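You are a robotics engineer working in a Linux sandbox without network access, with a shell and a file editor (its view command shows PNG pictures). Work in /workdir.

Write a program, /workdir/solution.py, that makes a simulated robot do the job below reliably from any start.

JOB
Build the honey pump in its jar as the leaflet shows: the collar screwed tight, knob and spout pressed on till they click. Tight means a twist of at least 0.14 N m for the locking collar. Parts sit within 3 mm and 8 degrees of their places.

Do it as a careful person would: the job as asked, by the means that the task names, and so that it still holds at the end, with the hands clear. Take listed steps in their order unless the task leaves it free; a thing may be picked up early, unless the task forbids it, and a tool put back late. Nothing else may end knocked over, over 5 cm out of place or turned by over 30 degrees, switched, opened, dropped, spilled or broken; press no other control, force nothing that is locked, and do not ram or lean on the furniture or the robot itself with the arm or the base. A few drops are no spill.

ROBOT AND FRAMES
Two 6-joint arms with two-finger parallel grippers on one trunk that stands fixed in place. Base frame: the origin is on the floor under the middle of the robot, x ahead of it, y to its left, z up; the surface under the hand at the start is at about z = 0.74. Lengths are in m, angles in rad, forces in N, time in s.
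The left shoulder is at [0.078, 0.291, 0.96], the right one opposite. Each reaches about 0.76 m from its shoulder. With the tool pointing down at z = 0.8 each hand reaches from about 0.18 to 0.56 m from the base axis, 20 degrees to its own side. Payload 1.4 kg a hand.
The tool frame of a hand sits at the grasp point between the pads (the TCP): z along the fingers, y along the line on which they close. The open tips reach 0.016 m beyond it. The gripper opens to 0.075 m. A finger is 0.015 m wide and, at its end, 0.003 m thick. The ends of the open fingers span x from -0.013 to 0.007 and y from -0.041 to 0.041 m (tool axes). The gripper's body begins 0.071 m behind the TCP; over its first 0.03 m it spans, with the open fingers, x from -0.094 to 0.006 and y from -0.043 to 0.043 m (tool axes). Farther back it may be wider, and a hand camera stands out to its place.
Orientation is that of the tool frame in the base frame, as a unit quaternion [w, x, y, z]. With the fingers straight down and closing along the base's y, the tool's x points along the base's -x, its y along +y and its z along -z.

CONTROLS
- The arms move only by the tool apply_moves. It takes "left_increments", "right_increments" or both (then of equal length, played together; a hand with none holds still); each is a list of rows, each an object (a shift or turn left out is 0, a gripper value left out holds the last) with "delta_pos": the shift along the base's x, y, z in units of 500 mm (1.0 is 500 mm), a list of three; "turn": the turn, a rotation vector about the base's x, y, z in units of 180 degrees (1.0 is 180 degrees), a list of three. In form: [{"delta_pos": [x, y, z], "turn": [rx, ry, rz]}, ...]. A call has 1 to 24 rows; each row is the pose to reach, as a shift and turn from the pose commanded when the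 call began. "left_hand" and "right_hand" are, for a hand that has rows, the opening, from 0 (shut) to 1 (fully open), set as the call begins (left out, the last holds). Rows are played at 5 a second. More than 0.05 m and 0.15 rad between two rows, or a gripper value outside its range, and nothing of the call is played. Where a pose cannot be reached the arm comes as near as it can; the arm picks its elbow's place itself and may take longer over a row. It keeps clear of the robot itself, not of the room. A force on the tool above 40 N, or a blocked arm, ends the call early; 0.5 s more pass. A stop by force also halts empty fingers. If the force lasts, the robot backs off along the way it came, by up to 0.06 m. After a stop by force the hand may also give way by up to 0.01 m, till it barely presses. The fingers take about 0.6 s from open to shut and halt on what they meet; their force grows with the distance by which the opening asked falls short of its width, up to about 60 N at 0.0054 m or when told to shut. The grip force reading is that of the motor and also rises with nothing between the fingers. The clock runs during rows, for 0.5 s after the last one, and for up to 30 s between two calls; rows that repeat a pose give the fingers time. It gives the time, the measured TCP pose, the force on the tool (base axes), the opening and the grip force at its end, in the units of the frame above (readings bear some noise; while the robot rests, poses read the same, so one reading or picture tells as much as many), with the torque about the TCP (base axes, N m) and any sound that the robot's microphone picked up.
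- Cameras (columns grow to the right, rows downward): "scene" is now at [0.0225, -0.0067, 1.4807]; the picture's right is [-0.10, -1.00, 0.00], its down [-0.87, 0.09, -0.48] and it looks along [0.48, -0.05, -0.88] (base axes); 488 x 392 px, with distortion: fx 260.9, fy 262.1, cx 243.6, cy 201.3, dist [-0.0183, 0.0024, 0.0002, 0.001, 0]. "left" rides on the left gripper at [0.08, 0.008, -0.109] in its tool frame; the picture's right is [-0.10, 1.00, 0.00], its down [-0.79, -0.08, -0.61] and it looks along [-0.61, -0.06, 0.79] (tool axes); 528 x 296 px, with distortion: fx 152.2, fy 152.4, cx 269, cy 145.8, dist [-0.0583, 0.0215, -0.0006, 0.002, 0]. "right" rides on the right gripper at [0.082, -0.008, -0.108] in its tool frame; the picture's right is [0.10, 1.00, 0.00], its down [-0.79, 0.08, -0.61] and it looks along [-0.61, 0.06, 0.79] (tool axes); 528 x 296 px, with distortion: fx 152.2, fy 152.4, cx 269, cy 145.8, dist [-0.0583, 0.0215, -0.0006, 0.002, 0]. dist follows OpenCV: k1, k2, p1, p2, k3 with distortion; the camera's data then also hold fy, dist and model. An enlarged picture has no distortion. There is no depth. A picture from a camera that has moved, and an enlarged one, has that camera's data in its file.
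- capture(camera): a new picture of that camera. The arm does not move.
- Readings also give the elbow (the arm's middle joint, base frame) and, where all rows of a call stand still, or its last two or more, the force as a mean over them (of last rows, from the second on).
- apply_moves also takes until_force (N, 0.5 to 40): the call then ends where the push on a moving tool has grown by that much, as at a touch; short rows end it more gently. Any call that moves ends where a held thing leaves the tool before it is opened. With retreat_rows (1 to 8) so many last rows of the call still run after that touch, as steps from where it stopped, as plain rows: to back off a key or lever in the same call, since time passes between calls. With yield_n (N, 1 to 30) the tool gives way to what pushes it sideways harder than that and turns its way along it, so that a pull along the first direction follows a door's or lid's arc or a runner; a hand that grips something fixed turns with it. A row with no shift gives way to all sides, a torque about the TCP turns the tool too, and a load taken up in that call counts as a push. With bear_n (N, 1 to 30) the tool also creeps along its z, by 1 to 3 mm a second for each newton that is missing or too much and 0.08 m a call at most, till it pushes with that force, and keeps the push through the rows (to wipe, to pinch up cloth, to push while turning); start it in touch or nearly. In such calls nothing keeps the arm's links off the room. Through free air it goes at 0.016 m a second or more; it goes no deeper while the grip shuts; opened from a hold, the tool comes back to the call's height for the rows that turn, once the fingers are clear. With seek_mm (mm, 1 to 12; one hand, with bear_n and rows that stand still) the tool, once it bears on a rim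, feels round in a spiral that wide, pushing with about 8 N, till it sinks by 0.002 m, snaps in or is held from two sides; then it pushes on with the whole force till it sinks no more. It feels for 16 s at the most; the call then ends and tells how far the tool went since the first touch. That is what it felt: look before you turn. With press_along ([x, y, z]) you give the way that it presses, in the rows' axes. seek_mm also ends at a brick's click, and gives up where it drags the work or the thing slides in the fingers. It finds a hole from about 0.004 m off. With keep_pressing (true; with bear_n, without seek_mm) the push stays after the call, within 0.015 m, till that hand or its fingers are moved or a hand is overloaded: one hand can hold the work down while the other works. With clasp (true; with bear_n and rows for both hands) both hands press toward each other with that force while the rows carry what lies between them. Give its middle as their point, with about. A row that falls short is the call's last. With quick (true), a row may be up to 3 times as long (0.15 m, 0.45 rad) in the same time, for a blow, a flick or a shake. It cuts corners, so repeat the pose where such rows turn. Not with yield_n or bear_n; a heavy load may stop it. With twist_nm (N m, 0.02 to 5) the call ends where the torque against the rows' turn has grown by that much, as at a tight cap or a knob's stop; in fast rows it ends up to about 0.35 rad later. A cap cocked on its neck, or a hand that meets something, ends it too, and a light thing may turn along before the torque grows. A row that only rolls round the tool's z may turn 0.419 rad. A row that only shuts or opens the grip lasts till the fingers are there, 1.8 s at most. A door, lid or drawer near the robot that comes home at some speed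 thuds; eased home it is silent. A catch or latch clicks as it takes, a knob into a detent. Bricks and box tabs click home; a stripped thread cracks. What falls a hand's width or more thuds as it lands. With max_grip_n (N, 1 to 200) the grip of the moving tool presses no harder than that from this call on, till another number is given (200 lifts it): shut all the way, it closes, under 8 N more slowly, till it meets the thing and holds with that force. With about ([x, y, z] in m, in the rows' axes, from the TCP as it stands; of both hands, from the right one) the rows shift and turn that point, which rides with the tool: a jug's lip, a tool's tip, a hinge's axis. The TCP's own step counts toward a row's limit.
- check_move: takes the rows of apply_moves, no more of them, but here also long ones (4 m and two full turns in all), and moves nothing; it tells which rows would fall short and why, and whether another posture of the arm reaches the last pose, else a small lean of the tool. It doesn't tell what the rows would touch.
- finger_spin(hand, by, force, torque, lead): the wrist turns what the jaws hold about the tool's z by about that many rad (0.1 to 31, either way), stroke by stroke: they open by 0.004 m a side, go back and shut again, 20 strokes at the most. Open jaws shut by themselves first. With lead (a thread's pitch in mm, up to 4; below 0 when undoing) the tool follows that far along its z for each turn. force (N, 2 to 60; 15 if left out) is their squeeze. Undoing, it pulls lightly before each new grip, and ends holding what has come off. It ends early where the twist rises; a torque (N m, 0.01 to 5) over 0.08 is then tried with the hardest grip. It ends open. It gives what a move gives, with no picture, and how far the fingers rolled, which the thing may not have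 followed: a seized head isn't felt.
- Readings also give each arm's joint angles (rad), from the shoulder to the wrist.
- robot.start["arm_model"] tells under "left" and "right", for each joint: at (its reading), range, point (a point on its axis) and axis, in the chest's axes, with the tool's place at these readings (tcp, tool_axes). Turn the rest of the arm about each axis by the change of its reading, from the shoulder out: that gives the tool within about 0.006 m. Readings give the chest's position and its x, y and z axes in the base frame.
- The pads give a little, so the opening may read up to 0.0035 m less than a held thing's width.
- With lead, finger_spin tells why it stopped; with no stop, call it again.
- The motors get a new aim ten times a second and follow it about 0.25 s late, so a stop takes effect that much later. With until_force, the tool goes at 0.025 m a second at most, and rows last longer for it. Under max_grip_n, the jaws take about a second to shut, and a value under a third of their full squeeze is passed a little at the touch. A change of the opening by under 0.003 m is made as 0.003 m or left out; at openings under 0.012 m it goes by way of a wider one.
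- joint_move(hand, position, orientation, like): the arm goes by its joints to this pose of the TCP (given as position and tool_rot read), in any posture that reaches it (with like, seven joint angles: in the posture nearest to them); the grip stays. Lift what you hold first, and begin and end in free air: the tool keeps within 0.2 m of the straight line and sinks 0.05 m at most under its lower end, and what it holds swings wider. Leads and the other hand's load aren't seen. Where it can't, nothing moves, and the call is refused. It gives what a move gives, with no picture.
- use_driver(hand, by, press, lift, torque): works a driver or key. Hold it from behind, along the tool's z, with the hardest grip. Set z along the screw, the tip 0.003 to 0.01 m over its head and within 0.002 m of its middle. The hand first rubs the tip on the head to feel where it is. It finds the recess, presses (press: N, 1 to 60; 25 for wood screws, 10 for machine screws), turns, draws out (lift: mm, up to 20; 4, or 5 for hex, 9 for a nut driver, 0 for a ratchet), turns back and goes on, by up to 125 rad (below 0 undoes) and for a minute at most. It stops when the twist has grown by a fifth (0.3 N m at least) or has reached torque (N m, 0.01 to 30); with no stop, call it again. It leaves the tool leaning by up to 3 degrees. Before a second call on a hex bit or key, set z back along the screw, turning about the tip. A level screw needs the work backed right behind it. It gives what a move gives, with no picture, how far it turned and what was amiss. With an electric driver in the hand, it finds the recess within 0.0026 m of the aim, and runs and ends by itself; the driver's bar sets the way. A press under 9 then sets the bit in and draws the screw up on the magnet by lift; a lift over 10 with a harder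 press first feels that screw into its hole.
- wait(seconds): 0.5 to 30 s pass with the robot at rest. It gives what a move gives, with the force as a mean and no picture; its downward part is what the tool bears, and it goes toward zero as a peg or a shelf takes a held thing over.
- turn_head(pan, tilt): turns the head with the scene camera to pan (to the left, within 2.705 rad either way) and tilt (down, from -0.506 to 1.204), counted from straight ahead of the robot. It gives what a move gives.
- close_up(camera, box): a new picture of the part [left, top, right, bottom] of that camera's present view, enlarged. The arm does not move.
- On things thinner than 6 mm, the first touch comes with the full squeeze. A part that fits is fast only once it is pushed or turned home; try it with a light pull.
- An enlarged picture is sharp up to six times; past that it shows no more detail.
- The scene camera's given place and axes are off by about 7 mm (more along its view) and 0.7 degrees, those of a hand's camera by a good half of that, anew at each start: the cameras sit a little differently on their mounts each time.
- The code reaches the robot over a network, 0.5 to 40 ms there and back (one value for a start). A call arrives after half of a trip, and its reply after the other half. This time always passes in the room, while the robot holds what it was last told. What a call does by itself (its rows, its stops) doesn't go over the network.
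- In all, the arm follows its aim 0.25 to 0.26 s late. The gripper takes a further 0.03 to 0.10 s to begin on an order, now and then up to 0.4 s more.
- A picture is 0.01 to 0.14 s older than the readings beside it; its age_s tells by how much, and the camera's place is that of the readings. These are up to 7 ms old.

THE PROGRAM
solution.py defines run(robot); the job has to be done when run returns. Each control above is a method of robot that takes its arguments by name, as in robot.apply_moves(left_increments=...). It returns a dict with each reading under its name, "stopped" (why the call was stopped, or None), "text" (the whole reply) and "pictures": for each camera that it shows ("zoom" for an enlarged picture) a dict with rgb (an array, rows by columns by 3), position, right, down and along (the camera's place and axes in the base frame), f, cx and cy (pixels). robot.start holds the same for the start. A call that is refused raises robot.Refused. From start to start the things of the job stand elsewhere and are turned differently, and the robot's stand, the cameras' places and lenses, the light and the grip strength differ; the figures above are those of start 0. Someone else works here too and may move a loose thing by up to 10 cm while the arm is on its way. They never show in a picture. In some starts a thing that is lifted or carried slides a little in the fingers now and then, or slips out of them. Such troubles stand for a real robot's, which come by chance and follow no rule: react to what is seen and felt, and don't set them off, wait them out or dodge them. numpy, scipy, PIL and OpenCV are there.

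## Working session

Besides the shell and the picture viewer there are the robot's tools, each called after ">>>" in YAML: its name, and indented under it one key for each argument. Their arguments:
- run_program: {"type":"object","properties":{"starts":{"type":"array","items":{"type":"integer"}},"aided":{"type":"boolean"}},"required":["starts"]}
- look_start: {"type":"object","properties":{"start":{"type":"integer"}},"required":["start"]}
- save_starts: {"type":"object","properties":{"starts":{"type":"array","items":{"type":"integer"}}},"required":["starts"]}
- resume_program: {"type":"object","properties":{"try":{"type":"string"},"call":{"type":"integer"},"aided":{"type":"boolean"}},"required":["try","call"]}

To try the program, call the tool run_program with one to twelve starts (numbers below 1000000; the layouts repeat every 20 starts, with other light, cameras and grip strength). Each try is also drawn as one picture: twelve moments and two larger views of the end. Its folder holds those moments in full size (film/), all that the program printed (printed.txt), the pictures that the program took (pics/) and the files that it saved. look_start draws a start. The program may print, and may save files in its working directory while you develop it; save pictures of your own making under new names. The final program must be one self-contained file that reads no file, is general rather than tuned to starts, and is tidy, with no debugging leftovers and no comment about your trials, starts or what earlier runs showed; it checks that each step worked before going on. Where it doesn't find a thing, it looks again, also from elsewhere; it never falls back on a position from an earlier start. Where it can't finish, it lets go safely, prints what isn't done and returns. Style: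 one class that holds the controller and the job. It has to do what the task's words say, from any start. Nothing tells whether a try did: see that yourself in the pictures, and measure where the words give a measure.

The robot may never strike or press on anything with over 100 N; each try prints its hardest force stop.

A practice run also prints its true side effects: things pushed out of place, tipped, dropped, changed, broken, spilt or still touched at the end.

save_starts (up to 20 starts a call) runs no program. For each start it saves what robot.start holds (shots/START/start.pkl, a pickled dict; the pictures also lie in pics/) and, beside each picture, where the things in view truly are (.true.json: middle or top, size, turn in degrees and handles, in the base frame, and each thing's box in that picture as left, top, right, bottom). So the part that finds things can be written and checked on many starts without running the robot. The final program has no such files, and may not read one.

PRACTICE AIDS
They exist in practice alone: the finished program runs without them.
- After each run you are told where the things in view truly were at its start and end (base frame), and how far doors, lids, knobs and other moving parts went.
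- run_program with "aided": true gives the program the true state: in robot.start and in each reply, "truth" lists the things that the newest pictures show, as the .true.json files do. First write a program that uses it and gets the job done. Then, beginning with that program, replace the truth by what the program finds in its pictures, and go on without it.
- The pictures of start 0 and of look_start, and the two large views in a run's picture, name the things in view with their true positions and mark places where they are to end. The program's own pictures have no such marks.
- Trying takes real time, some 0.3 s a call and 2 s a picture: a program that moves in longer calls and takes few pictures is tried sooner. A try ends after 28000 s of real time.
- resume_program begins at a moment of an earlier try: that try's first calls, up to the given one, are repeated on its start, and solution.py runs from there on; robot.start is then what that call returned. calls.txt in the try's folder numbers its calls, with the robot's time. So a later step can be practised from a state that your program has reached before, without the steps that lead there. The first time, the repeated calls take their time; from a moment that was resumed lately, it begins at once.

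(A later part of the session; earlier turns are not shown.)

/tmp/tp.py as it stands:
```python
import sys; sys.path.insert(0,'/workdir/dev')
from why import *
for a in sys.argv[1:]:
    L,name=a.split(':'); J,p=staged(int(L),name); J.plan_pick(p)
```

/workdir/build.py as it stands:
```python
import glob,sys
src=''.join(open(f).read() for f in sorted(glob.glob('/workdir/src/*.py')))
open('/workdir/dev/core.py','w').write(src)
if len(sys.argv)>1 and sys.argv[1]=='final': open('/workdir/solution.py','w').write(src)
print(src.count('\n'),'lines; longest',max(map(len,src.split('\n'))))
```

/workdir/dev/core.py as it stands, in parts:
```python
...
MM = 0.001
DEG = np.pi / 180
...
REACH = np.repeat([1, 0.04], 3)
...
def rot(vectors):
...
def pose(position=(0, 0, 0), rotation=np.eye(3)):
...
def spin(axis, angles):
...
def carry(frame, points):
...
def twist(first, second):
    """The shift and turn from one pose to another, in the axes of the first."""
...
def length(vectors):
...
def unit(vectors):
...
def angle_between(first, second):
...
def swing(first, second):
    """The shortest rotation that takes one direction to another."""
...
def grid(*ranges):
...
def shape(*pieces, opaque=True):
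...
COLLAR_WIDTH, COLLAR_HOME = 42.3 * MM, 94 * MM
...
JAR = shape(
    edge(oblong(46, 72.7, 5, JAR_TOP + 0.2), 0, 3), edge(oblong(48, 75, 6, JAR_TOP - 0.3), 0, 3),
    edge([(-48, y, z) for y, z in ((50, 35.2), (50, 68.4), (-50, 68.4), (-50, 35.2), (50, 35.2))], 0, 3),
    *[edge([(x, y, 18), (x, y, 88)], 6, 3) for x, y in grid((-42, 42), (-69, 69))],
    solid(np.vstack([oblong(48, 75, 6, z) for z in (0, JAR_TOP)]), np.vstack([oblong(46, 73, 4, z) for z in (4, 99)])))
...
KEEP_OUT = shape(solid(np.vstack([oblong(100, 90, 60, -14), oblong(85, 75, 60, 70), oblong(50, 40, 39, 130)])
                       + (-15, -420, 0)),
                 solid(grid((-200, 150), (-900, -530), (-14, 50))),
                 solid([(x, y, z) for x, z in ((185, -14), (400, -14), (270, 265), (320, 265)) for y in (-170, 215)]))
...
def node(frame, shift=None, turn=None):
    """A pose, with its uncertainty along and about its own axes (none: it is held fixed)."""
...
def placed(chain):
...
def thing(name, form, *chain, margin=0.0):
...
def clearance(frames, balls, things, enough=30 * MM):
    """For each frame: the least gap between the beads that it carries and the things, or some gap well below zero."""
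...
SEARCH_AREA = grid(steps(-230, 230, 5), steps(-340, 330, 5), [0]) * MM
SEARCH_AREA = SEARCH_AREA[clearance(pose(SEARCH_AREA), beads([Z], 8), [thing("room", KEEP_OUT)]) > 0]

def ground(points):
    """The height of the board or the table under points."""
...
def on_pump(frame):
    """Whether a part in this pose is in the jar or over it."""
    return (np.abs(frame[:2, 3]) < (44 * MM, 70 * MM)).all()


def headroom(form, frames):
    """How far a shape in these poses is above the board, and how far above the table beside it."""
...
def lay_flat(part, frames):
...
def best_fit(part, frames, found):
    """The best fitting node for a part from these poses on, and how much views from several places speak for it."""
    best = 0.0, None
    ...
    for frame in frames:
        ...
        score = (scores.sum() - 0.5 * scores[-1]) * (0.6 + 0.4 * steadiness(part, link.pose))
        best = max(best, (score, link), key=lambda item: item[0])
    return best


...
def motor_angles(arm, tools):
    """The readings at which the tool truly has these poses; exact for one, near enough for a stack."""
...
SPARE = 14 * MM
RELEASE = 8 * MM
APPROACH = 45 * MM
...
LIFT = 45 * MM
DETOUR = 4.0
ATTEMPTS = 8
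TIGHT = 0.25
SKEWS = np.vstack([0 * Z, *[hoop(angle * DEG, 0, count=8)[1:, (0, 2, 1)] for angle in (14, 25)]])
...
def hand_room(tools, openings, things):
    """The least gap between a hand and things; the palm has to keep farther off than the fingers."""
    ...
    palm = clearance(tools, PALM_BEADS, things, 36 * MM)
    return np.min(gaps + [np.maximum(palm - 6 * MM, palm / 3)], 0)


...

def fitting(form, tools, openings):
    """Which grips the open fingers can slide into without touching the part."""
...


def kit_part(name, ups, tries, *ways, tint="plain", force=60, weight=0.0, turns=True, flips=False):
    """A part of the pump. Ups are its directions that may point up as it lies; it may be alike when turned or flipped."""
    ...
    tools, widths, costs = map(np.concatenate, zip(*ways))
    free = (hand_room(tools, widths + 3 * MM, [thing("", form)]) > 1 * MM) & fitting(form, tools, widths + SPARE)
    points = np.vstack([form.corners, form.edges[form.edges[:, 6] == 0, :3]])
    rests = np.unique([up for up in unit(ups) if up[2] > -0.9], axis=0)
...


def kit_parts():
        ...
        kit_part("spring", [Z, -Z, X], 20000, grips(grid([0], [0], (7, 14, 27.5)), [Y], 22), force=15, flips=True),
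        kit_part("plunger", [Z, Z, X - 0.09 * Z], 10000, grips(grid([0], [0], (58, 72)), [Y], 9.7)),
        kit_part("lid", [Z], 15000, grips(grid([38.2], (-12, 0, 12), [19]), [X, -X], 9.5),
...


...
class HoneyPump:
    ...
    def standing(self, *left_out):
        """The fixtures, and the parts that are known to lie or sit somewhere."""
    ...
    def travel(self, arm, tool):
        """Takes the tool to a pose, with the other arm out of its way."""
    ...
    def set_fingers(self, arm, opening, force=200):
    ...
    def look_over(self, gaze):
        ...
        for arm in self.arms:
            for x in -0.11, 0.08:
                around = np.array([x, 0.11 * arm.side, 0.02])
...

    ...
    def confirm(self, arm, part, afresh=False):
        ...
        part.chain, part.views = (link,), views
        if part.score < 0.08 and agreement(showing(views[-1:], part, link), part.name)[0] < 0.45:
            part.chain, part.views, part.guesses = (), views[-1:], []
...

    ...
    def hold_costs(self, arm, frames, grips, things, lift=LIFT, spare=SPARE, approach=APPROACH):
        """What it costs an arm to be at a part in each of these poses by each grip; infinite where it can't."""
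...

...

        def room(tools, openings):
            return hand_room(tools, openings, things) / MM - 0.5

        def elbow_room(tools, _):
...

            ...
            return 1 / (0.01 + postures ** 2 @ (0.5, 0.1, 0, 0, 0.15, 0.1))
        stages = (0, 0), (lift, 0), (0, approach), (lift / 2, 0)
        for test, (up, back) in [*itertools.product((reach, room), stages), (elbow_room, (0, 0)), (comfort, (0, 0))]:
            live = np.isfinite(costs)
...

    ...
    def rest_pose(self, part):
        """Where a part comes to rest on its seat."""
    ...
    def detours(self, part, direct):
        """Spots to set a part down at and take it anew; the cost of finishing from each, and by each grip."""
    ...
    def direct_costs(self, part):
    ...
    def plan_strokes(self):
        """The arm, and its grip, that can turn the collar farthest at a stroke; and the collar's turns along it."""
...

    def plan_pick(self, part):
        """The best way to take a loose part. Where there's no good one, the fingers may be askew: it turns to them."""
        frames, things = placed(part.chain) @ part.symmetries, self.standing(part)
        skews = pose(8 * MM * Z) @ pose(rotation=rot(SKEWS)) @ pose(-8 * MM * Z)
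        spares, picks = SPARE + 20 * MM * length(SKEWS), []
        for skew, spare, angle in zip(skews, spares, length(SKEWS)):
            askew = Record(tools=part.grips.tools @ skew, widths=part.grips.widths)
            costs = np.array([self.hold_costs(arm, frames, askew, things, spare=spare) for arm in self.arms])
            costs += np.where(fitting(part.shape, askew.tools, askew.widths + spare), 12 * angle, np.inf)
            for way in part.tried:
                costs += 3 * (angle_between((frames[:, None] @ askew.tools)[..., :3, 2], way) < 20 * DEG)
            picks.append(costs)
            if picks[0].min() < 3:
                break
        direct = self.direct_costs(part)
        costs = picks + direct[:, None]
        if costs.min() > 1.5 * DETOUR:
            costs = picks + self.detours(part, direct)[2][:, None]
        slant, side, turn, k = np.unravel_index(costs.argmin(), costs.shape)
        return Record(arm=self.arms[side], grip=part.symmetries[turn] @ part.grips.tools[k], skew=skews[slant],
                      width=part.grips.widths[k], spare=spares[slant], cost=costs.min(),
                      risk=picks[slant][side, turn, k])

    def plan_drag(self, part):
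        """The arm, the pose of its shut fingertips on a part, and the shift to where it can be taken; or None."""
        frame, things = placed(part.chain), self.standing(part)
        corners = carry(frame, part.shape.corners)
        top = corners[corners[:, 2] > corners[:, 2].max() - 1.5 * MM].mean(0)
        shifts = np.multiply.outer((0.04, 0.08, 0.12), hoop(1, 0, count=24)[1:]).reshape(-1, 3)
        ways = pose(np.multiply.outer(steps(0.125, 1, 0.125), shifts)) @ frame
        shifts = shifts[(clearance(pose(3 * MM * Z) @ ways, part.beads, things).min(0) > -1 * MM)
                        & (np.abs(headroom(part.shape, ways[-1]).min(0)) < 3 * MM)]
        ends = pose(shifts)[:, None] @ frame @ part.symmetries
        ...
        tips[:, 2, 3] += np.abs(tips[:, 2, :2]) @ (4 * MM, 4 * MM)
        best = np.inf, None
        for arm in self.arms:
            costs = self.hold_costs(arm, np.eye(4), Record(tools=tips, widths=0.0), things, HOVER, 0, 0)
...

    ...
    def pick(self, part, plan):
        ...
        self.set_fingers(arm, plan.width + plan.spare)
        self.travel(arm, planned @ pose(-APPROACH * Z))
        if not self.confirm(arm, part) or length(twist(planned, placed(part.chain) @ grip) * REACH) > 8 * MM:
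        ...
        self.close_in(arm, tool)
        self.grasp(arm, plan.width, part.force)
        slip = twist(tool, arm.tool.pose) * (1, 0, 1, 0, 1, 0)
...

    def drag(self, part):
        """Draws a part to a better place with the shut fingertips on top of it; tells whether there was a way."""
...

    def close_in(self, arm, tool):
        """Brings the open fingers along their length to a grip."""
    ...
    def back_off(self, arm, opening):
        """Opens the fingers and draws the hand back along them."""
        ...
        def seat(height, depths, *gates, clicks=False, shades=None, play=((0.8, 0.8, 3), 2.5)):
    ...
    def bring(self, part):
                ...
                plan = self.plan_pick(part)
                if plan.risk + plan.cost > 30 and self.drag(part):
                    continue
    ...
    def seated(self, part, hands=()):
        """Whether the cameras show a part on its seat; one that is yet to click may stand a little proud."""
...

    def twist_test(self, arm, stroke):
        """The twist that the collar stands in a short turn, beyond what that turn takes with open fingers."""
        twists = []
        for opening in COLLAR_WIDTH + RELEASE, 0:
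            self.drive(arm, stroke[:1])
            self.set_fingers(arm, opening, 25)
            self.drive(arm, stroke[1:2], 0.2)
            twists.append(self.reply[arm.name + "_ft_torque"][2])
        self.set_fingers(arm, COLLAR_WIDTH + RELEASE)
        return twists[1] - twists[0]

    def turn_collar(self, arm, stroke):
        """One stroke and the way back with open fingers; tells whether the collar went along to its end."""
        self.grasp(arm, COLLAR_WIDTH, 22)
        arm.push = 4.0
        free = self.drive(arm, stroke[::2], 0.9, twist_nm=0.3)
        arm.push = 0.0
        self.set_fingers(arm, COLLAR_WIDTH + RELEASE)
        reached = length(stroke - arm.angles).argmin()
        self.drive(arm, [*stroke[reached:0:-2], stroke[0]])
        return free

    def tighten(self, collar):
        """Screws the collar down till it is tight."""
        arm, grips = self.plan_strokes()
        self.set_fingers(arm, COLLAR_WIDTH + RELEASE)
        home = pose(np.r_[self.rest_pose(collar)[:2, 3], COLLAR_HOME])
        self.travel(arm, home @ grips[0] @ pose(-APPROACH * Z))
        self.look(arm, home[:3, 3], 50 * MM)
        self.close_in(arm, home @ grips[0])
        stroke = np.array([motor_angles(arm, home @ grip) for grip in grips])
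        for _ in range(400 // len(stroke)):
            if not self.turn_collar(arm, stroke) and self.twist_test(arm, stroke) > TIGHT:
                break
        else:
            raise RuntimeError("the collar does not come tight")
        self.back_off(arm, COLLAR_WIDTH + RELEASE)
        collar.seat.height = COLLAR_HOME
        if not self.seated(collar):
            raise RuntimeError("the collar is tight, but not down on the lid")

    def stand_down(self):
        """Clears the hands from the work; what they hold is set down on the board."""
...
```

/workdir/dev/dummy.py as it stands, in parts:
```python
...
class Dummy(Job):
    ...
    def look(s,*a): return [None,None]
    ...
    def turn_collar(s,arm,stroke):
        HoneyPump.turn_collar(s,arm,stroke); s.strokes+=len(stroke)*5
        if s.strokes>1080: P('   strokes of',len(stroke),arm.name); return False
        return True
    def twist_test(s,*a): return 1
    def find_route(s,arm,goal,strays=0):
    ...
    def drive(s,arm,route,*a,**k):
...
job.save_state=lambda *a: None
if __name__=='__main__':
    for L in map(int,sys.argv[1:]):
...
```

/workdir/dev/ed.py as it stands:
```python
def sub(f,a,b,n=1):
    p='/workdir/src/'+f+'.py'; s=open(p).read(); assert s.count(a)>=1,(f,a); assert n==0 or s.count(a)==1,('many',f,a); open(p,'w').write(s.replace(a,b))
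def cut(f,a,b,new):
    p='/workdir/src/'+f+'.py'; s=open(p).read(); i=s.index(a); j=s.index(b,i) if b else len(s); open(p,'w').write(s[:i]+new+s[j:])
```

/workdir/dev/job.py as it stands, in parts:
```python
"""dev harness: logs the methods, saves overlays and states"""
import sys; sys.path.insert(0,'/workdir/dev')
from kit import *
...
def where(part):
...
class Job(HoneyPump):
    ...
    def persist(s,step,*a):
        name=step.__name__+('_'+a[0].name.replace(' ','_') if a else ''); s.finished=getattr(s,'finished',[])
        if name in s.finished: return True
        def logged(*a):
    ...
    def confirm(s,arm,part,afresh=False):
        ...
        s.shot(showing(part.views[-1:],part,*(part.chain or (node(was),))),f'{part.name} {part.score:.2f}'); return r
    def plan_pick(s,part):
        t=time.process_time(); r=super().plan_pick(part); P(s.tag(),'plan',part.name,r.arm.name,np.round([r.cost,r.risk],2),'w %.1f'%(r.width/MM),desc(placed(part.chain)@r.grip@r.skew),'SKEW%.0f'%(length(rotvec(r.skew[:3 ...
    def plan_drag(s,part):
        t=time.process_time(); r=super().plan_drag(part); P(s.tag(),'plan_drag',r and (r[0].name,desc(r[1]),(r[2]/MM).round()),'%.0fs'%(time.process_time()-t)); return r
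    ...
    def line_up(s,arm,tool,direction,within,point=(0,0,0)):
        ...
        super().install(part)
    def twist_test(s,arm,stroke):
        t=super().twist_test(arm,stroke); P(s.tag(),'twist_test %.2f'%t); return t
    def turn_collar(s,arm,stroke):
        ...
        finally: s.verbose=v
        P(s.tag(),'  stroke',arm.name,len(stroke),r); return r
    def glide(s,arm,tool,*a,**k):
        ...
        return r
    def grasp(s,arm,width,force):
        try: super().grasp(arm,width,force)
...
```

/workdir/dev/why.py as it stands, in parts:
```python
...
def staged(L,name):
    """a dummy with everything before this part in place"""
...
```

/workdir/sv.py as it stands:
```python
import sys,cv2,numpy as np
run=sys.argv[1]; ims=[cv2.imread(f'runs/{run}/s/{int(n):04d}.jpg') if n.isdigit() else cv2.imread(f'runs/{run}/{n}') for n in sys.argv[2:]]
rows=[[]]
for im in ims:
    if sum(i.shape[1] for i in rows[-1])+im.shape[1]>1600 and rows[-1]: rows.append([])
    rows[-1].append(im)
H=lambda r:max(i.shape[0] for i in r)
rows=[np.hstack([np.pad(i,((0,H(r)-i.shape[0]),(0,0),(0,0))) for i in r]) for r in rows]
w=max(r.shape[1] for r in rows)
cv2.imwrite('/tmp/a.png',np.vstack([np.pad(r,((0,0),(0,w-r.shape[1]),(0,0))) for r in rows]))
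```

```bash
cd /workdir; ./lg 050_start1 205 800 170 | grep -v "line_up\|grasp" | head -70; echo; ./lg 050_start16 150 300 170 | head -40
```

```text
[208] peer spring True n 73 spot 17 rim 229/229 ratio 0.07 eye [3. 18. 287.]
[208] DONE install_spring t=0
[213] confirm plunger left 0.30 agree 0.69 1.2/0 [0.1 -0.2 -0. 0. -0. 34.2]
[213] plan plunger left [1.28 0.59] w 9.7 tilt 52 head -3 at [-69.5 282.9 -14.] [0. 0. 1.] 0s
[217] confirm plunger left 0.25 agree 0.67 1.0/0 [0.1 0.2 0. -0. -0. 0.]
[226] measure plunger slip [-1.1 -0.5 0.6 -0.2 -1. 0.3] at [-73.7 284.2 26.6] [0.2 -0.8] agree [0.78 0.94]
[226] put plunger left tilt 52 head -46 35.0 cost 0.6
[227] !! ['stopped in row 9 (left hand): the held thing left the tool; the commanded pose is now the measured one'] 
[228] TROUBLE install_plunger RuntimeError('the plunger slipped out of the fingers') send < drive < follow < travel < put < install
[233] watch plunger 0.12 nowhere [0.19 0.06]
[252] survey plun 0.67 170.4/95 | lid 0.74 0.6/0 | coll 0.29 1.8/0 | ring 1.03 1.5/0 | knob 0.80 1.3/-32 | spou 0.58 2.9/0
[255] confirm plunger left 0.26 agree 0.52 170.4/95 [0.1 -0. 0.2 -0.3 -1.6 0.]
[255] plan plunger left [inf inf] w 9.7 tilt 81 head -67 at [10.1 181.3 12.3] [0.8 -0.6 -0.09] 4s
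[255] plan_drag ('left', 'tilt 45 head -20', array([85., 85., 0.])) 5s
[261] glide 2.0 [-8.1 -0.8 -11.2] F [-2.9, 0.6, -0.4] [0.0, -0.05, 0.06]
[265] confirm plunger left -0.20 agree 0.00 GONE
[284] survey plun 0.35 180.1/95 | lid 0.76 0.6/0 | coll 0.32 1.8/0 | ring 1.01 1.5/0 | knob 0.98 0.7/-17 | spou 0.55 2.9/0
[288] confirm plunger left 0.32 agree 0.64 178.6/95 [1. -0.8 -1.6 -1.3 -1.2 8.9]
[288] plan plunger left [inf inf] w 9.7 tilt 62 head -43 at [-5.3 153.5 12.4] [0.92 -0.38 -0.09] 3s
[288] plan_drag ('left', 'tilt 45 head -25', array([85., 85., 0.])) 5s
[295] glide 2.0 [-8.8 -0.5 -11.9] F [-3.7, 0.3, 0.0] [-0.06, -0.03, 0.04]
[299] confirm plunger left -0.20 agree 0.00 GONE
[318] survey plun 0.30 187.3/93 | lid 0.75 0.7/0 | coll 0.30 1.8/0 | ring 1.04 1.5/0 | knob 1.03 0.4/-14 | spou 0.56 2.9/0
[322] confirm plunger left 0.25 agree 0.56 184.9/95 [-3.7 1.6 -2.9 0.5 2.3 0.]
[322] plan plunger left [inf inf] w 9.7 tilt 65 head -0 at [2.1 151.6 12.4] [0.91 -0.4 -0.09] 4s
[322] plan_drag ('left', 'tilt 45 head -25', array([60., 104., 0.])) 5s
[331] glide 2.0 [-7.8 2.3 -12.1] F [-1.5, 0.3, -1.0] [0.04, -0.04, 0.03]
[335] confirm plunger left -0.20 agree 0.00 GONE
[354] survey plun 0.74 188.4/95 | lid 0.71 0.7/0 | coll 0.31 1.8/0 | ring 1.11 1.4/0 | knob 1.03 0.3/-14 | spou 0.57 2.9/0
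[358] confirm plunger left 0.31 agree 0.64 188.5/95 [-0.3 0.1 0.1 0. 0.2 0.]
[358] plan plunger left [inf inf] w 9.7 tilt 79 head -57 at [5.5 151.2 12.4] [0.88 -0.46 -0.09] 4s
[358] plan_drag ('left', 'tilt 45 head -25', array([60., 104., 0.])) 5s
[364] glide 2.0 [-6.9 -1.3 -8.4] F [-3.0, 0.9, 0.5] [0.01, -0.03, 0.0]
[368] confirm plunger left -0.19 agree 0.00 GONE
[387] survey plun 0.65 195.9/95 | lid 0.78 0.5/0 | coll 0.31 1.7/0 | ring 1.09 1.3/0 | knob 1.06 0.3/-12 | spou 0.56 2.9/0
[391] confirm plunger left 0.33 agree 0.74 196.3/95 [0. 0. 0.5 0. -0.2 -0.]
[391] plan plunger left [inf inf] w 9.7 tilt 80 head 17 at [-1.5 128.9 12.4] [0.97 -0.21 -0.09] 4s
[391] plan_drag ('left', 'tilt 50 head -35', array([60., 104., 0.])) 5s
[401] glide 2.0 [-6.5 2.9 -12.] F [-0.2, -0.4, -0.4] [0.02, -0.01, 0.05]
[402] TROUBLE install_plunger RuntimeError('no grip was found with which the plunger goes in') bring < install
[406] confirm plunger left -0.20 agree 0.00 GONE
[425] survey plun 0.74 208.7/95 | lid 0.74 0.5/0 | coll 0.37 1.7/0 | ring 1.11 1.4/0 | knob 1.06 0.4/-12 | spou 0.51 2.9/0
[429] confirm plunger left 0.35 agree 0.61 209.2/95 [-0.2 -0.2 0.7 0. 0. 160.2]
[429] plan plunger left [inf inf] w 9.7 tilt 114 head -2 at [-3.2 101.8 12.4] [0.99 0.05 -0.09] 4s
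[429] plan_drag ('left', 'tilt 50 head -40', array([60., 104., 0.])) 4s
[438] glide 2.0 [-6.2 3.4 -13.8] F [-0.7, 0.2, 1.1] [0.0, -0.01, 0.02]
[442] confirm plunger left -0.20 agree 0.00 GONE
[461] survey plun 0.54 206.4/95 | lid 0.77 0.6/0 | coll 0.26 1.7/0 | ring 1.11 1.3/0 | knob 1.09 0.4/-12 | spou 0.50 2.9/0
[464] confirm plunger left 0.17 agree 0.39 206.7/95 [1.1 0.3 0.2 0.3 -1.1 -0.]
[464] plan plunger left [inf inf] w 9.7 tilt 93 head -15 at [0.5 98.4 12.3] [0.97 0.24 -0.09] 4s
[464] plan_drag ('left', 'tilt 50 head -40', array([85., 85., 0.])) 4s
[470] glide 2.0 [-8. -0.5 -11.] F [-2.8, 0.2, -0.3] [-0.02, -0.05, -0.03]
[474] confirm plunger left -0.20 agree 0.03 GONE
[493] survey plun 0.41 207.1/95 | lid 0.75 0.6/0 | coll 0.33 1.7/0 | ring 0.70 1.6/7 | knob 1.09 0.3/-12 | spou 0.63 2.9/0
[496] confirm plunger left 0.18 agree 0.47 208.3/95 [-0.2 1.6 1.6 0.1 1.7 -143.6]
[496] plan plunger left [inf inf] w 9.7 tilt 57 head 26 at [4.3 99. 12.4] [0.97 0.24 -0.09] 4s
[496] plan_drag ('left', 'tilt 50 head -40', array([60., 104., 0.])) 3s
[504] glide 2.0 [-8. -0.6 -11.3] F [-0.8, 0.1, 0.0] [-0.01, 0.0, -0.01]
[508] confirm plunger left -0.20 agree 0.00 GONE
[527] survey plun 0.59 209.9/95 | lid 0.70 0.6/0 | coll 0.33 1.7/0 | ring 0.68 1.7/8 | knob 1.11 0.4/-12 | spou 0.55 2.9/0
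[530] confirm plunger left 0.16 agree 0.42 210.5/95 [-1.2 -1.2 0.9 0.9 2.2 139.8]
[530] plan plunger left [inf inf] w 9.7 tilt 115 head 10 at [11.3 103.2 12.4] [0.98 0.19 -0.09] 3s
[530] plan_drag ('left', 'tilt 50 head -40', array([60., 104., 0.])) 3s
[536] glide 2.0 [-7.1 -1.4 -8.9] F [-4.4, 0.0, -0.2] [-0.04, -0.03, 0.02]
[540] confirm plunger left -0.20 agree 0.01 GONE
[559] survey plun 0.50 480.2/95 | lid 0.76 0.5/0 | coll 0.29 1.8/0 | ring 0.69 1.9/9 | knob 1.06 0.4/-11 | spou 0.59 2.9/0
[562] confirm plunger right -0.00 agree 0.23 GONE
[581] survey plun 0.80 212.4/95 | lid 1.69 0.6/0 | coll 0.82 1.4/0 | ring 1.92 1.2/0 | knob 2.22 0.5/-10 | spou 0.99 2.9/0
[584] confirm plunger left 0.14 agree 0.39 212.5/95 [-0.6 0.4 1.3 1. 1.4 26.2]
[584] plan plunger left [inf inf] w 9.7 tilt 107 head 29 at [16.1 106.2 12.4] [0.98 0.15 -0.09] 4s

[153] measure second ball slip [0.4 -0.1 -0.6 -0. 0. 0.] at [-2.1 -25.8 138.8] [0.2 0.1] agree [0.78 0.37 0.5] host [0.3 -0.8 3.4] [0. 0. 0.]
[155] in, offset [-0.3 -0.6 2.5] helpers 1
[161] peer second ball True n 73 spot 27 rim 234/235 ratio 0.12 eye [1. -27. 277.]
[161] DONE install_second_ball t=0
[164] confirm spring right 0.32 agree 0.46 2.1/-0 [-0. 0. 2.4 -0.1 0.3 101.5]
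[164] plan spring left [inf inf] w 22.0 tilt 90 head 11 at [128.5 104.1 -3.] [0.98 0.2 -0.] 22s
[164] plan_drag ('right', 'tilt 45 head 10', array([-10., 39., 0.])) 1s
[169] line_up 3 [5.4 1.5 26.7] -> [-0.6 -0. -2.]
[171] glide 2.0 [-6.1 -8.7 -16.] F [0.3, -0.4, 0.0] [-0.01, 0.01, 0.02]
[178] confirm spring left 0.31 agree 0.54 8.7/-0 [-37. 18.9 -7.8 -0.2 0.2 -130.2]
[178] plan spring left [inf inf] w 22.0 tilt 90 head 11 at [118.6 100.4 -3.2] [0.98 0.2 0.] 22s
[178] plan_drag ('left', 'tilt 50 head -25', array([10., 39., 0.])) 1s
[181] line_up 1 [-2.4 0.7 17.3] -> [0.5 0.3 -2.4]
[183] glide 2.0 [-6.9 -4.5 -14.4] F [2.2, -3.2, 0.3] [-0.02, 0.04, 0.04]
[187] confirm spring left 0.31 agree 0.50 5.6/-0 [8.9 -39.1 -11.8 -0.1 0.8 -163.2]
[187] plan spring left [inf inf] w 22.0 tilt 90 head 11 at [125.4 97.5 -3.] [0.98 0.19 0.] 21s
[187] plan_drag ('right', 'tilt 50 head 60', array([-10., 39., 0.])) 1s
[194] line_up 3 [4.2 -0. 20.6] -> [-1.2 -0.3 -0.4]
[196] glide 2.0 [3.5 -1.7 1.7] F [-3.5, -1.4, 2.0] [-0.02, 0.02, -0.03]
[200] confirm spring right 0.35 agree 0.44 12.0/-0 [3. 44.9 66.9 -103.4 147.1 0.4]
[200] plan spring left [inf inf] w 22.0 tilt 90 head -169 at [189.3 104.6 -3.1] [-0.98 -0.2 -0.] 22s
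[200] plan_drag None 0s
[200] TROUBLE install_spring RuntimeError('no hand can get at the spring') pick < bring < install
[204] confirm spring right 0.37 agree 0.61 11.0/-0 [-0. -0.1 3.6 1.2 -0.4 -172.9]
[204] plan spring left [inf inf] w 22.0 tilt 90 head -168 at [185.8 103.9 -3.] [-0.98 -0.21 0.] 22s
[204] plan_drag None 1s
[204] TROUBLE install_spring RuntimeError('no hand can get at the spring') pick < bring < install
[209] confirm spring right 0.37 agree 0.61 10.8/-0 [0.5 -0.4 2. -0.5 -0.9 8.6]
[209] plan spring left [inf inf] w 22.0 tilt 90 head -169 at [183.9 102.9 -3.1] [-0.98 -0.19 -0.] 22s
[209] plan_drag None 1s
[209] TROUBLE install_spring RuntimeError('no hand can get at the spring') pick < bring < install
[214] confirm spring right 0.29 agree 0.45 11.4/-0 [0.4 -0.1 52.2 -169.8 -57.8 0.8]
[214] plan spring left [inf inf] w 22.0 tilt 90 head 12 at [132.8 92.5 -3.] [0.98 0.2 -0.] 24s
[214] plan_drag None 1s
[214] TROUBLE install_spring RuntimeError('no hand can get at the spring') pick < bring < install
[218] confirm spring right 0.36 agree 0.49 9.8/-0 [-0.7 -1.7 53.6 -166.9 -64.8 -1.3]
[218] plan spring left [inf inf] w 22.0 tilt 90 head -167 at [184.9 105.3 -3.] [-0.97 -0.23 0.] 23s
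[218] plan_drag None 1s
[218] TROUBLE install_spring RuntimeError('no hand can get at the spring') pick < bring < install
[222] confirm spring right 0.29 agree 0.40 10.5/-0 [0.4 -0.2 -0.2 0.2 0.4 -7.3]
```

```bash
cd /workdir; python3 sv.py 050_start7 533 537 551 576 588; sed -n '537,546p' runs/050_start7/calls.txt; ls runs/050_start7/pics | head -5; ls runs/050_start7/pics | wc -l;  ls runs/050_start7/pics | grep "^54[0-9]"
```

```text
537 789.0 s close_up
538 790.9 s apply_moves
539 792.6 s apply_moves
540 793.9 s apply_moves
541 795.6 s apply_moves
542 798.9 s apply_moves
543 800.0 s apply_moves
544 801.9 s apply_moves
545 802.9 s apply_moves
546 804.4 s apply_moves
000_left.json
000_left.png
000_right.json
000_right.png
000_scene.json
630
543_right.json
543_right.png
544_zoom.json
544_zoom.png
545_zoom.json
545_zoom.png
549_right.json
549_right.png
```

View /tmp/a.png

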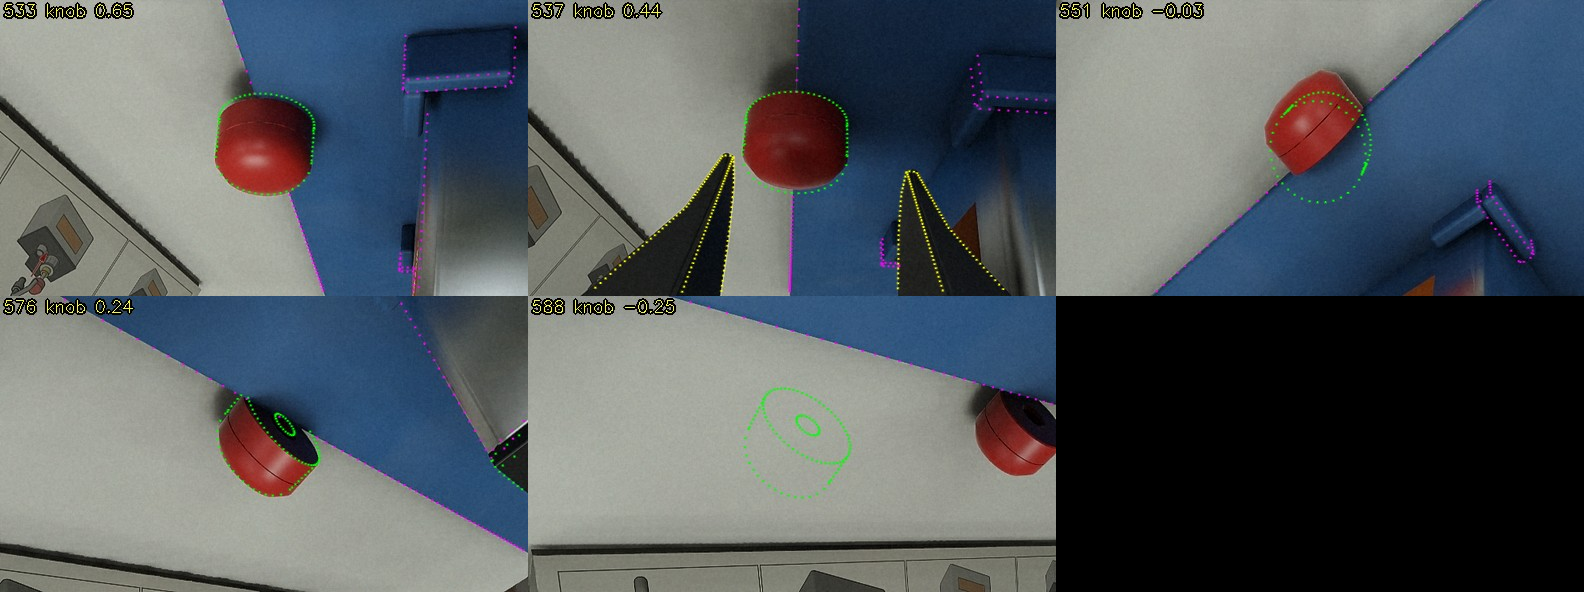

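```bash
cd /workdir; ./lg 050_start7 224 268 150 | sed 's/measure plunger slip/m/' ; python3 - <<'E'
import cv2
im=cv2.imread('/workdir/runs/050_start12/survey27.png'); print(im.shape); cv2.imwrite('/tmp/a.png',cv2.resize(im,None,fx=.75,fy=.75,interpolation=cv2.INTER_AREA))
E
```

```text
[224] m [-1.6 0. -1.6 0.1 -0.5 -0.1] at [125.1 98.5 24.1] [0.5 0.2] agree [0.72 0.86]
[224] put plunger left tilt 52 head -45 35.0 cost 0.5
[231] m [-0.5 -0.1 1.3 0. 0.7 -0.] at [-1.7 20.4 136.] [0.9 -0.9] agree [0.88 0.73 0.81] host [0.2 0.9 5.] [-0.1 -0.1 -0.]
[240] line_up 8 [-3.4 0.9 -3.1] -> [1. -0.1 -0.2]
[245] m [-0.1 0. -0.2 0. 0.6 0.] at [0.6 21.7 122.6] [0.3 -0.5] agree [0.81 0.68 0.76] host [0. 1. 4.9] [-0.1 -0.1 0.2]
[252] line_up 7 [0.8 0.5 0.8] -> [-0. -0. -0.6]
[257] m [-0.1 -0. 0.3 -0. -0.2 0.] at [0.7 21.6 121.1] [-0.4 -0.1] agree [0.83 0.67 0.79] host [0.2 0.9 4.8] [-0.1 -0.1 0.2]
[261] line_up 4 [0.7 0.4 -0.7] -> [0.1 -0.1 0.6]
[266] m [0. 0. 0.2 0. -0.1 -0.] at [-0. 20.5 122.4] [-0.1 0.1] agree [0.82 0.68 0.84] host [0.2 0.9 4.7] [-0.1 -0.1 0.2]
[268] in, offset [0.8 -0.9 -32.6] helpers 1
(784, 2112, 3)
```

View /tmp/a.png

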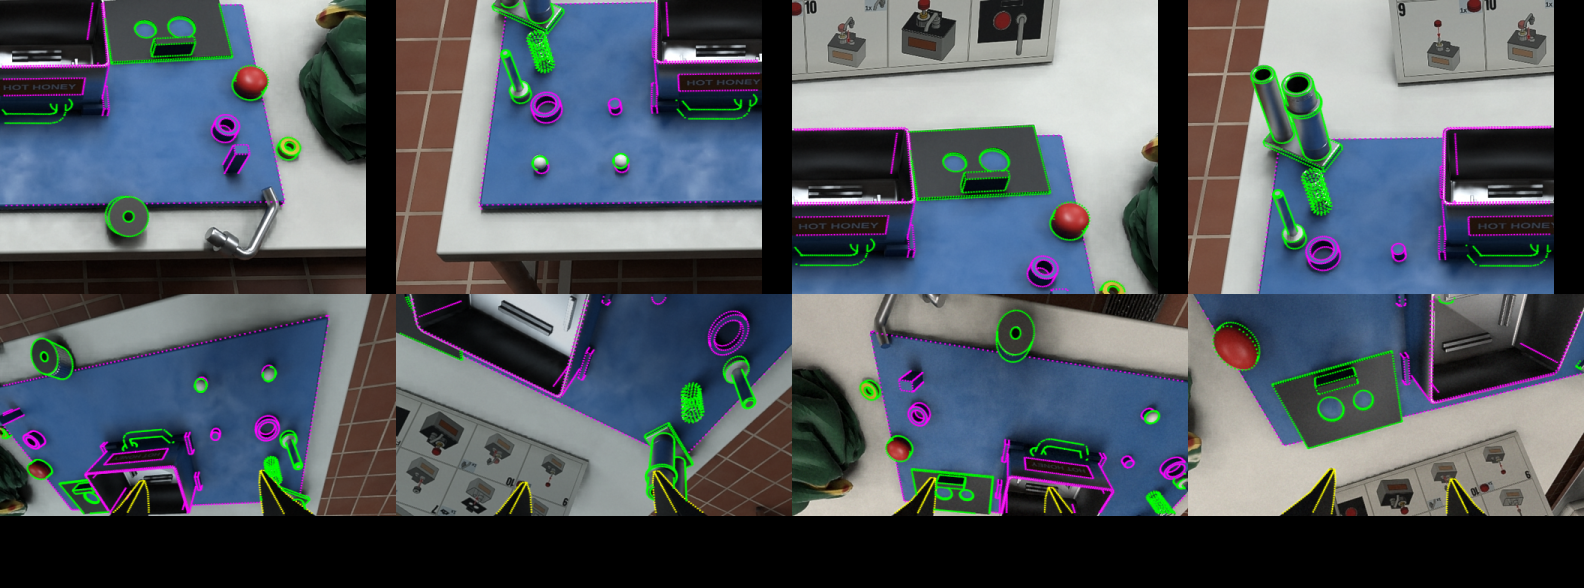

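```bash
cd /workdir/dev; export OMP_NUM_THREADS=1 OPENBLAS_NUM_THREADS=1; python3 - <<'E'
from ed import sub, cut
sub('f_grips','return np.min(gaps + [np.maximum(palm - 6 * MM, palm / 3)], 0)','return np.min(gaps + [np.clip(palm / 3, palm - 6 * MM, palm)], 0)')
cut('f_grips','def fitting(','def kit_part(name','''def fitting(item, tools, openings, ways):
    """Which grips the open fingers can slide into along these ways without touching the part itself."""
    return np.min([hand_room(pose(-back * MM * ways) @ tools, openings, [item]) for back in (0, 8, 16, 28)], 0) > 2 * MM


''')
sub('f_grips','''    free = (hand_room(tools, widths + 3 * MM, [thing("", form)]) > 1 * MM) & fitting(form, tools, widths + SPARE)
''','''    item = thing(name, form)
    free = (hand_room(tools, widths + 3 * MM, [item]) > 1 * MM) & fitting(item, tools, widths + SPARE, tools[:, :3, 2])
''')
sub('f_grips','grips(grid([0], [0], (58, 72)), [Y], 9.7)),','''grips(grid([0], [0], (58, 72)), [Y], 9.7),
                 grips(grid([0], [0], (30, 44)), [Y], 9.7, (8, 12), 0.3), grips([(0, 0, 6.5)], [Y], 22.5, (8, 12), 0.3)),''')
sub('j_plan','''            return hand_room(tools, openings, things) / MM - 0.5
''','''            gap = hand_room(tools, openings, things) / MM
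            return np.maximum(gap - 0.5, (gap + 2.5) / 25)
''')
sub('j_plan','''        stages = (0, 0), (lift, 0), (0, approach), (lift / 2, 0)
''','''        stages = dict.fromkeys([(0, 0), (lift, 0), (0, approach), (lift / 2, 0)])
''')
cut('j_plan','    def plan_pick(','    def plan_drag','''    def plan_pick(self, part):
        """The best way to take a loose part.

        In a tight place the hand may come from straight above, and askew: the part then turns to the fingers.
        """
        frames, things = placed(part.chain) @ part.symmetries, self.standing(part)
        ways, picks = [], []
        for turn, along in [(SKEWS[0], True)] + [(turn, False) for turn in SKEWS]:
            way = Record(skew=pose(8 * MM * Z, rot(turn)) @ pose(-8 * MM * Z), spare=SPARE + 20 * MM * length(turn),
                         along=along)
            askew = Record(tools=part.grips.tools @ way.skew, widths=part.grips.widths)
            costs = np.array([self.hold_costs(arm, frames, askew, things, LIFT, way.spare, APPROACH * along)
                              for arm in self.arms])
            tools, live = frames[:, None] @ askew.tools, np.isfinite(costs).any(0)
            if not along:
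                live[live] = fitting(thing("", part.shape, *part.chain), tools[live],
                                     np.broadcast_to(askew.widths + way.spare, live.shape)[live], -Z)
            costs += np.where(live, 0.5 * (not along) + 12 * length(turn), np.inf)
            costs += sum(3 * (angle_between(tools[..., :3, 2], tried) < 20 * DEG) for tried in part.tried)
            ways.append(way)
            picks.append(costs)
            if np.min(picks) < 3:
                break
        direct = self.direct_costs(part)
        costs = picks + direct[:, None]
        if costs.min() > 1.5 * DETOUR:
            costs = picks + self.detours(part, direct)[2][:, None]
        best = way, side, turn, k = np.unravel_index(costs.argmin(), costs.shape)
        return Record(arm=self.arms[side], grip=part.symmetries[turn] @ part.grips.tools[k], width=part.grips.widths[k],
                      cost=costs[best], risk=np.array(picks)[best], **vars(ways[way]))

''')
sub('j_plan','''        frame, things = placed(part.chain), self.standing(part)
        corners = carry(frame, part.shape.corners)
''','''        frame, things = placed(part.chain), self.standing(part)
        if part.name not in SQUAT or abs(frame[2, 2]) < 0.95:
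            return None
        corners = carry(frame, part.shape.corners)
''')
sub('j_plan','top = corners[corners[:, 2] > corners[:, 2].max() - 1.5 * MM].mean(0)','top = corners[corners @ frame[:3, 2] * frame[2, 2] > (corners @ frame[:3, 2] * frame[2, 2]).max() - 0.5 * MM].mean(0)')
sub('j_plan','''        best = np.inf, None
''','''        best = 12, None
''')
sub('f_grips','GAZES =','SQUAT = "lid", "collar", "ring", "knob"\nGAZES =')
cut('k_handle','        self.travel(arm, planned @ pose(-APPROACH * Z))','        self.grasp(arm, plan.width','''        way = planned[:3, 2] if plan.along else -Z
        self.travel(arm, pose(-APPROACH * way) @ planned)
        if not self.confirm(arm, part) or length(twist(planned, placed(part.chain) @ grip) * REACH) > 8 * MM:
            raise RuntimeError(f"the {part.name} was not where it had been")
        tool = placed(part.chain) @ grip
        # On the board's edge, the finger on the low side has to touch first, or the part is pushed off.
        sides = ground(carry(tool, np.outer((plan.width / 2, -plan.width / 2), Y) + 8 * MM * Z))
        self.close_in(arm, tool @ pose(2.5 * MM * np.sign(sides[0] - sides[1]) * Y), way)
''')
cut('k_handle','    def close_in(','    def grasp(','''    def close_in(self, arm, tool, way):
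        """Brings the open fingers along a way to a grip."""
        for back, within in (0.6 * APPROACH, 2.5 * MM), (0, 1.2 * MM):
            self.glide(arm, pose(-back * way) @ tool)
            self.line_up(arm, pose(-back * way) @ tool, way, within)

''')
sub('l_job','self.close_in(arm, home @ grips[0])','self.close_in(arm, home @ grips[0], grips[0, :3, 2])')
sub('l_job','if plan.risk + plan.cost > 30 and self.drag(part):','if (plan.risk > 6 or plan.cost > 25) and self.drag(part):')
sub('i_survey','for x in -0.11, 0.08:','for x in -0.13, 0.08:')
sub('i_survey','[0] < 0.45:','[0] < 0.33:')
sub('d_wfind','''        best = max(best, (score, link), key=lambda item: item[0])
''','''        if not on_pump(pose(carry(link.pose, part.shape.corners))).any():
            best = max(best, (score, link), key=lambda item: item[0])
''')
sub('d_wfind','''    """Whether a part in this pose is in the jar or over it."""
    return (np.abs(frame[:2, 3]) < (44 * MM, 70 * MM)).all()''','''    """Whether a part in this pose is in the jar or over it."""
    return (np.abs(frame[..., :2, 3]) < (44 * MM, 70 * MM)).all(-1)''')
sub('d_wfind','''[thing("room", KEEP_OUT)]) > 0]''','''[thing("", KEEP_OUT), thing("", JAR)]) > 0]''')
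cut('l_job','    def twist_test(','    def stand_down(','''    def twist_test(self, arm, stroke):
        """The twist that the collar stands in a short turn, beyond what that turn takes with open fingers."""
        twists = []
        for opening in COLLAR_WIDTH + RELEASE, 0:
            self.drive(arm, stroke[:1])
            self.set_fingers(arm, opening, 40)
            self.drive(arm, stroke[1:2], 0.2)
            twists.append(self.reply[arm.name + "_ft_torque"][2])
        self.set_fingers(arm, COLLAR_WIDTH + RELEASE)
        return twists[1] - twists[0]

    def turn_collar(self, arm, stroke):
        """One stroke and the way back with open fingers; gives the twist at its end, infinite if it was stopped."""
        self.grasp(arm, COLLAR_WIDTH, 28)
        arm.push = 4.0
        free = self.drive(arm, stroke[::2], 0.9, twist_nm=0.2)
        felt = self.reply[arm.name + "_ft_torque"][2] if free else np.inf
        arm.push = 0.0
        self.set_fingers(arm, COLLAR_WIDTH + RELEASE)
        reached = length(stroke - arm.angles).argmin()
        self.drive(arm, [*stroke[reached:0:-2], stroke[0]])
        return felt

    def tighten(self, collar):
        """Screws the collar down till it is tight."""
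        arm, grips = self.plan_strokes()
        self.set_fingers(arm, COLLAR_WIDTH + RELEASE)
        home = pose(np.r_[self.rest_pose(collar)[:2, 3], COLLAR_HOME])
        self.travel(arm, home @ grips[0] @ pose(-APPROACH * Z))
        self.look(arm, home[:3, 3], 50 * MM)
        self.close_in(arm, home @ grips[0], grips[0, :3, 2])
        stroke, felt = np.array([motor_angles(arm, home @ grip) for grip in grips]), []
        for count in range(400 // len(stroke)):
            felt.append(self.turn_collar(arm, stroke))
            if (count % 6 == 5 or felt[-1] > min(felt + [1]) + 0.1) and self.twist_test(arm, stroke) > TIGHT:
                break
        else:
            raise RuntimeError("the collar does not come tight")
        self.back_off(arm, COLLAR_WIDTH + RELEASE)
        collar.seat.height = COLLAR_HOME
        if not self.seated(collar):
            raise RuntimeError("the collar is tight, but not down on the lid")

''')
sub('f_grips','TIGHT = 0.25','TIGHT = 0.22')
E
sed -i "s/P(s.tag(),'  stroke',arm.name,len(stroke),r)/P(s.tag(),'  stroke',arm.name,len(stroke),r)/; s/\*bool(r.spare>SPARE)/*bool(not r.along)/" job.py
sed -i "s/P('   strokes of',len(stroke),arm.name); return False/P('   strokes of',len(stroke),arm.name); return np.inf/; s/^        return True\$/        return 0./; s/def twist_test(s,\*a): return 1/def twist_test(s,*a): return s.strokes>1080/" dummy.py; grep -n "return 0\.\|return True" dummy.py
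cd ..; python3 build.py; cat > dev/mc.py <<'E'
"""random drops: is there a plan?"""
import sys; sys.path.insert(0,'/workdir/dev')
from why import *
def drop(J,p,rng,ups=None):
    things=[t for t in J.standing(p) if t.name not in('board','table')]
    while True:
        up=(ups or p.ups)[rng.integers(len(ups or p.ups))]
        F=pose((rng.uniform(-.2,.14),rng.uniform(-.3,.3),.1))@spin(Z,rng.uniform(0,6.28))@pose(rotation=swing(unit(up),Z))@pose(-p.shape.middle)
        F=lay_flat(p,F)
        if np.abs(headroom(p.shape,F)).max()<.5 or clearance(F,p.beads,things)<1*MM or on_pump(pose(carry(F,p.shape.corners))).any(): continue
        return F
if __name__=='__main__':
  rng=np.random.default_rng(int(sys.argv[3]) if len(sys.argv)>3 else 0)
  for k in range(int(sys.argv[2])):
    L=int(rng.integers(20)); J,p=staged(L,sys.argv[1].replace('_',' ')); J.robot.n=L
    p.chain=(node(drop(J,p,rng,[p.ups[-1]])),); r=J.plan_pick(p)
    if r.risk>6 or r.cost>25: J.plan_drag(p)
E
python3 /tmp/tp.py 16:spring 9:knob 3:spout 10:lid 2:collar; python3 dev/mc.py plunger 14 | sed 's/  */ /g; s/\[ /[/g' | grep -v "drag None"
```

```text
24:        s.renew(arm); return True
33:    def confirm(s,arm,part,afresh=False): return True
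35:    def watch(s,part,frame,hands): part.chain=(node(frame),); P('   watch',part.name,[h.name for h in hands]); return True
48:        return 0.
2021 lines; longest 133
[0] plan spring right [7.35 5.52] w 22.0 tilt 46 head -7 SKEW14 at [125.8 103.3  -3.2] [0.98 0.19 0.  ] 24s
[0] plan knob right [5.15 2.18] w 38.0 tilt 37 head 40 SKEW0 at [129.9 -47.7 -13.4] [ 0.1  -0.13  0.99] 0s
[0] plan spout right [19.25  7.86] w 25.0 tilt 14 head 153  at [-203.4 -242.2    1.6] [ -32.2 -126.7   97. ] 15s
[0] plan lid right [7.6  4.75] w 48.8 tilt 46 head 3 SKEW14 at [118.  -94.7   0.4] [ 0.7 13.7  2.3] 1s
[0] plan collar left [inf inf] w 42.3 tilt 180 head 155  at [140.8 -21.5 -14. ] [-0.  0.  1.] 7s
[17] plan plunger left [8.45 1.16] w 9.7 tilt 50 head -7 at [-27.5 293.1 -1.6] [-0.99 0.12 -0.09] 7s
[12] plan plunger right [4.21 2.37] w 9.7 tilt 5 head -100 at [-75.4 -260.6 12.4] [0.18 0.98 -0.09] 0s
[16] plan plunger right [2.75 1.57] w 9.7 tilt 35 head -40 at [-62.1 -35.7 12.4] [-0.76 0.64 -0.09] 0s
[10] plan plunger left [13.31 0.81] w 22.5 tilt 40 head -58 at [-112.7 92.6 12.4] [0.52 -0.85 -0.09] 8s
[15] plan plunger left [8.89 1.31] w 9.7 tilt 50 head 21 at [-79.1 241.1 12.4] [-0.93 -0.36 -0.09] 8s
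[7] plan plunger right [4.65 1.47] w 9.7 tilt 28 head 33 at [-26.8 -158.1 12.4] [-0.84 -0.54 -0.09] 0s
[12] plan plunger left [2.9 1.54] w 9.7 tilt 13 head 72 at [-85.2 143.4 12.4] [-0.31 -0.95 -0.09] 0s
[11] plan plunger left [6.22 1.9 ] w 9.7 tilt 43 head -19 at [51. 283.6 -1.6] [-0.94 0.32 -0.09] 9s
[0] plan plunger right [5.38 3.04] w 9.7 tilt 20 head 22 at [-83.5 161.5 12.4] [-0.88 0.46 -0.09] 0s
[9] plan plunger right [13.14 0.72] w 22.5 tilt 17 head -21 at [-149.1 38.3 12.4] [0.93 -0.35 -0.09] 8s
[2] plan plunger right [2.78 1.61] w 9.7 tilt 28 head 87 at [-6.6 -102.4 12.4] [-0.05 -0.99 -0.09] 0s
[18] plan plunger right [12.93 0.7 ] w 22.5 tilt 17 head 19 at [-141.9 37.6 12.4] [0.94 0.33 -0.09] 8s
[15] plan plunger right [11.36 8.76] w 9.7 tilt 30 head 67 at [-45.6 -104.9 12.4] [0.85 -0.52 -0.09] 8s
[16] plan plunger right [4.51 1.81] w 9.7 tilt 20 head 4 at [-16.5 200.5 12.4] [-0.99 -0.06 -0.09] 0s
```

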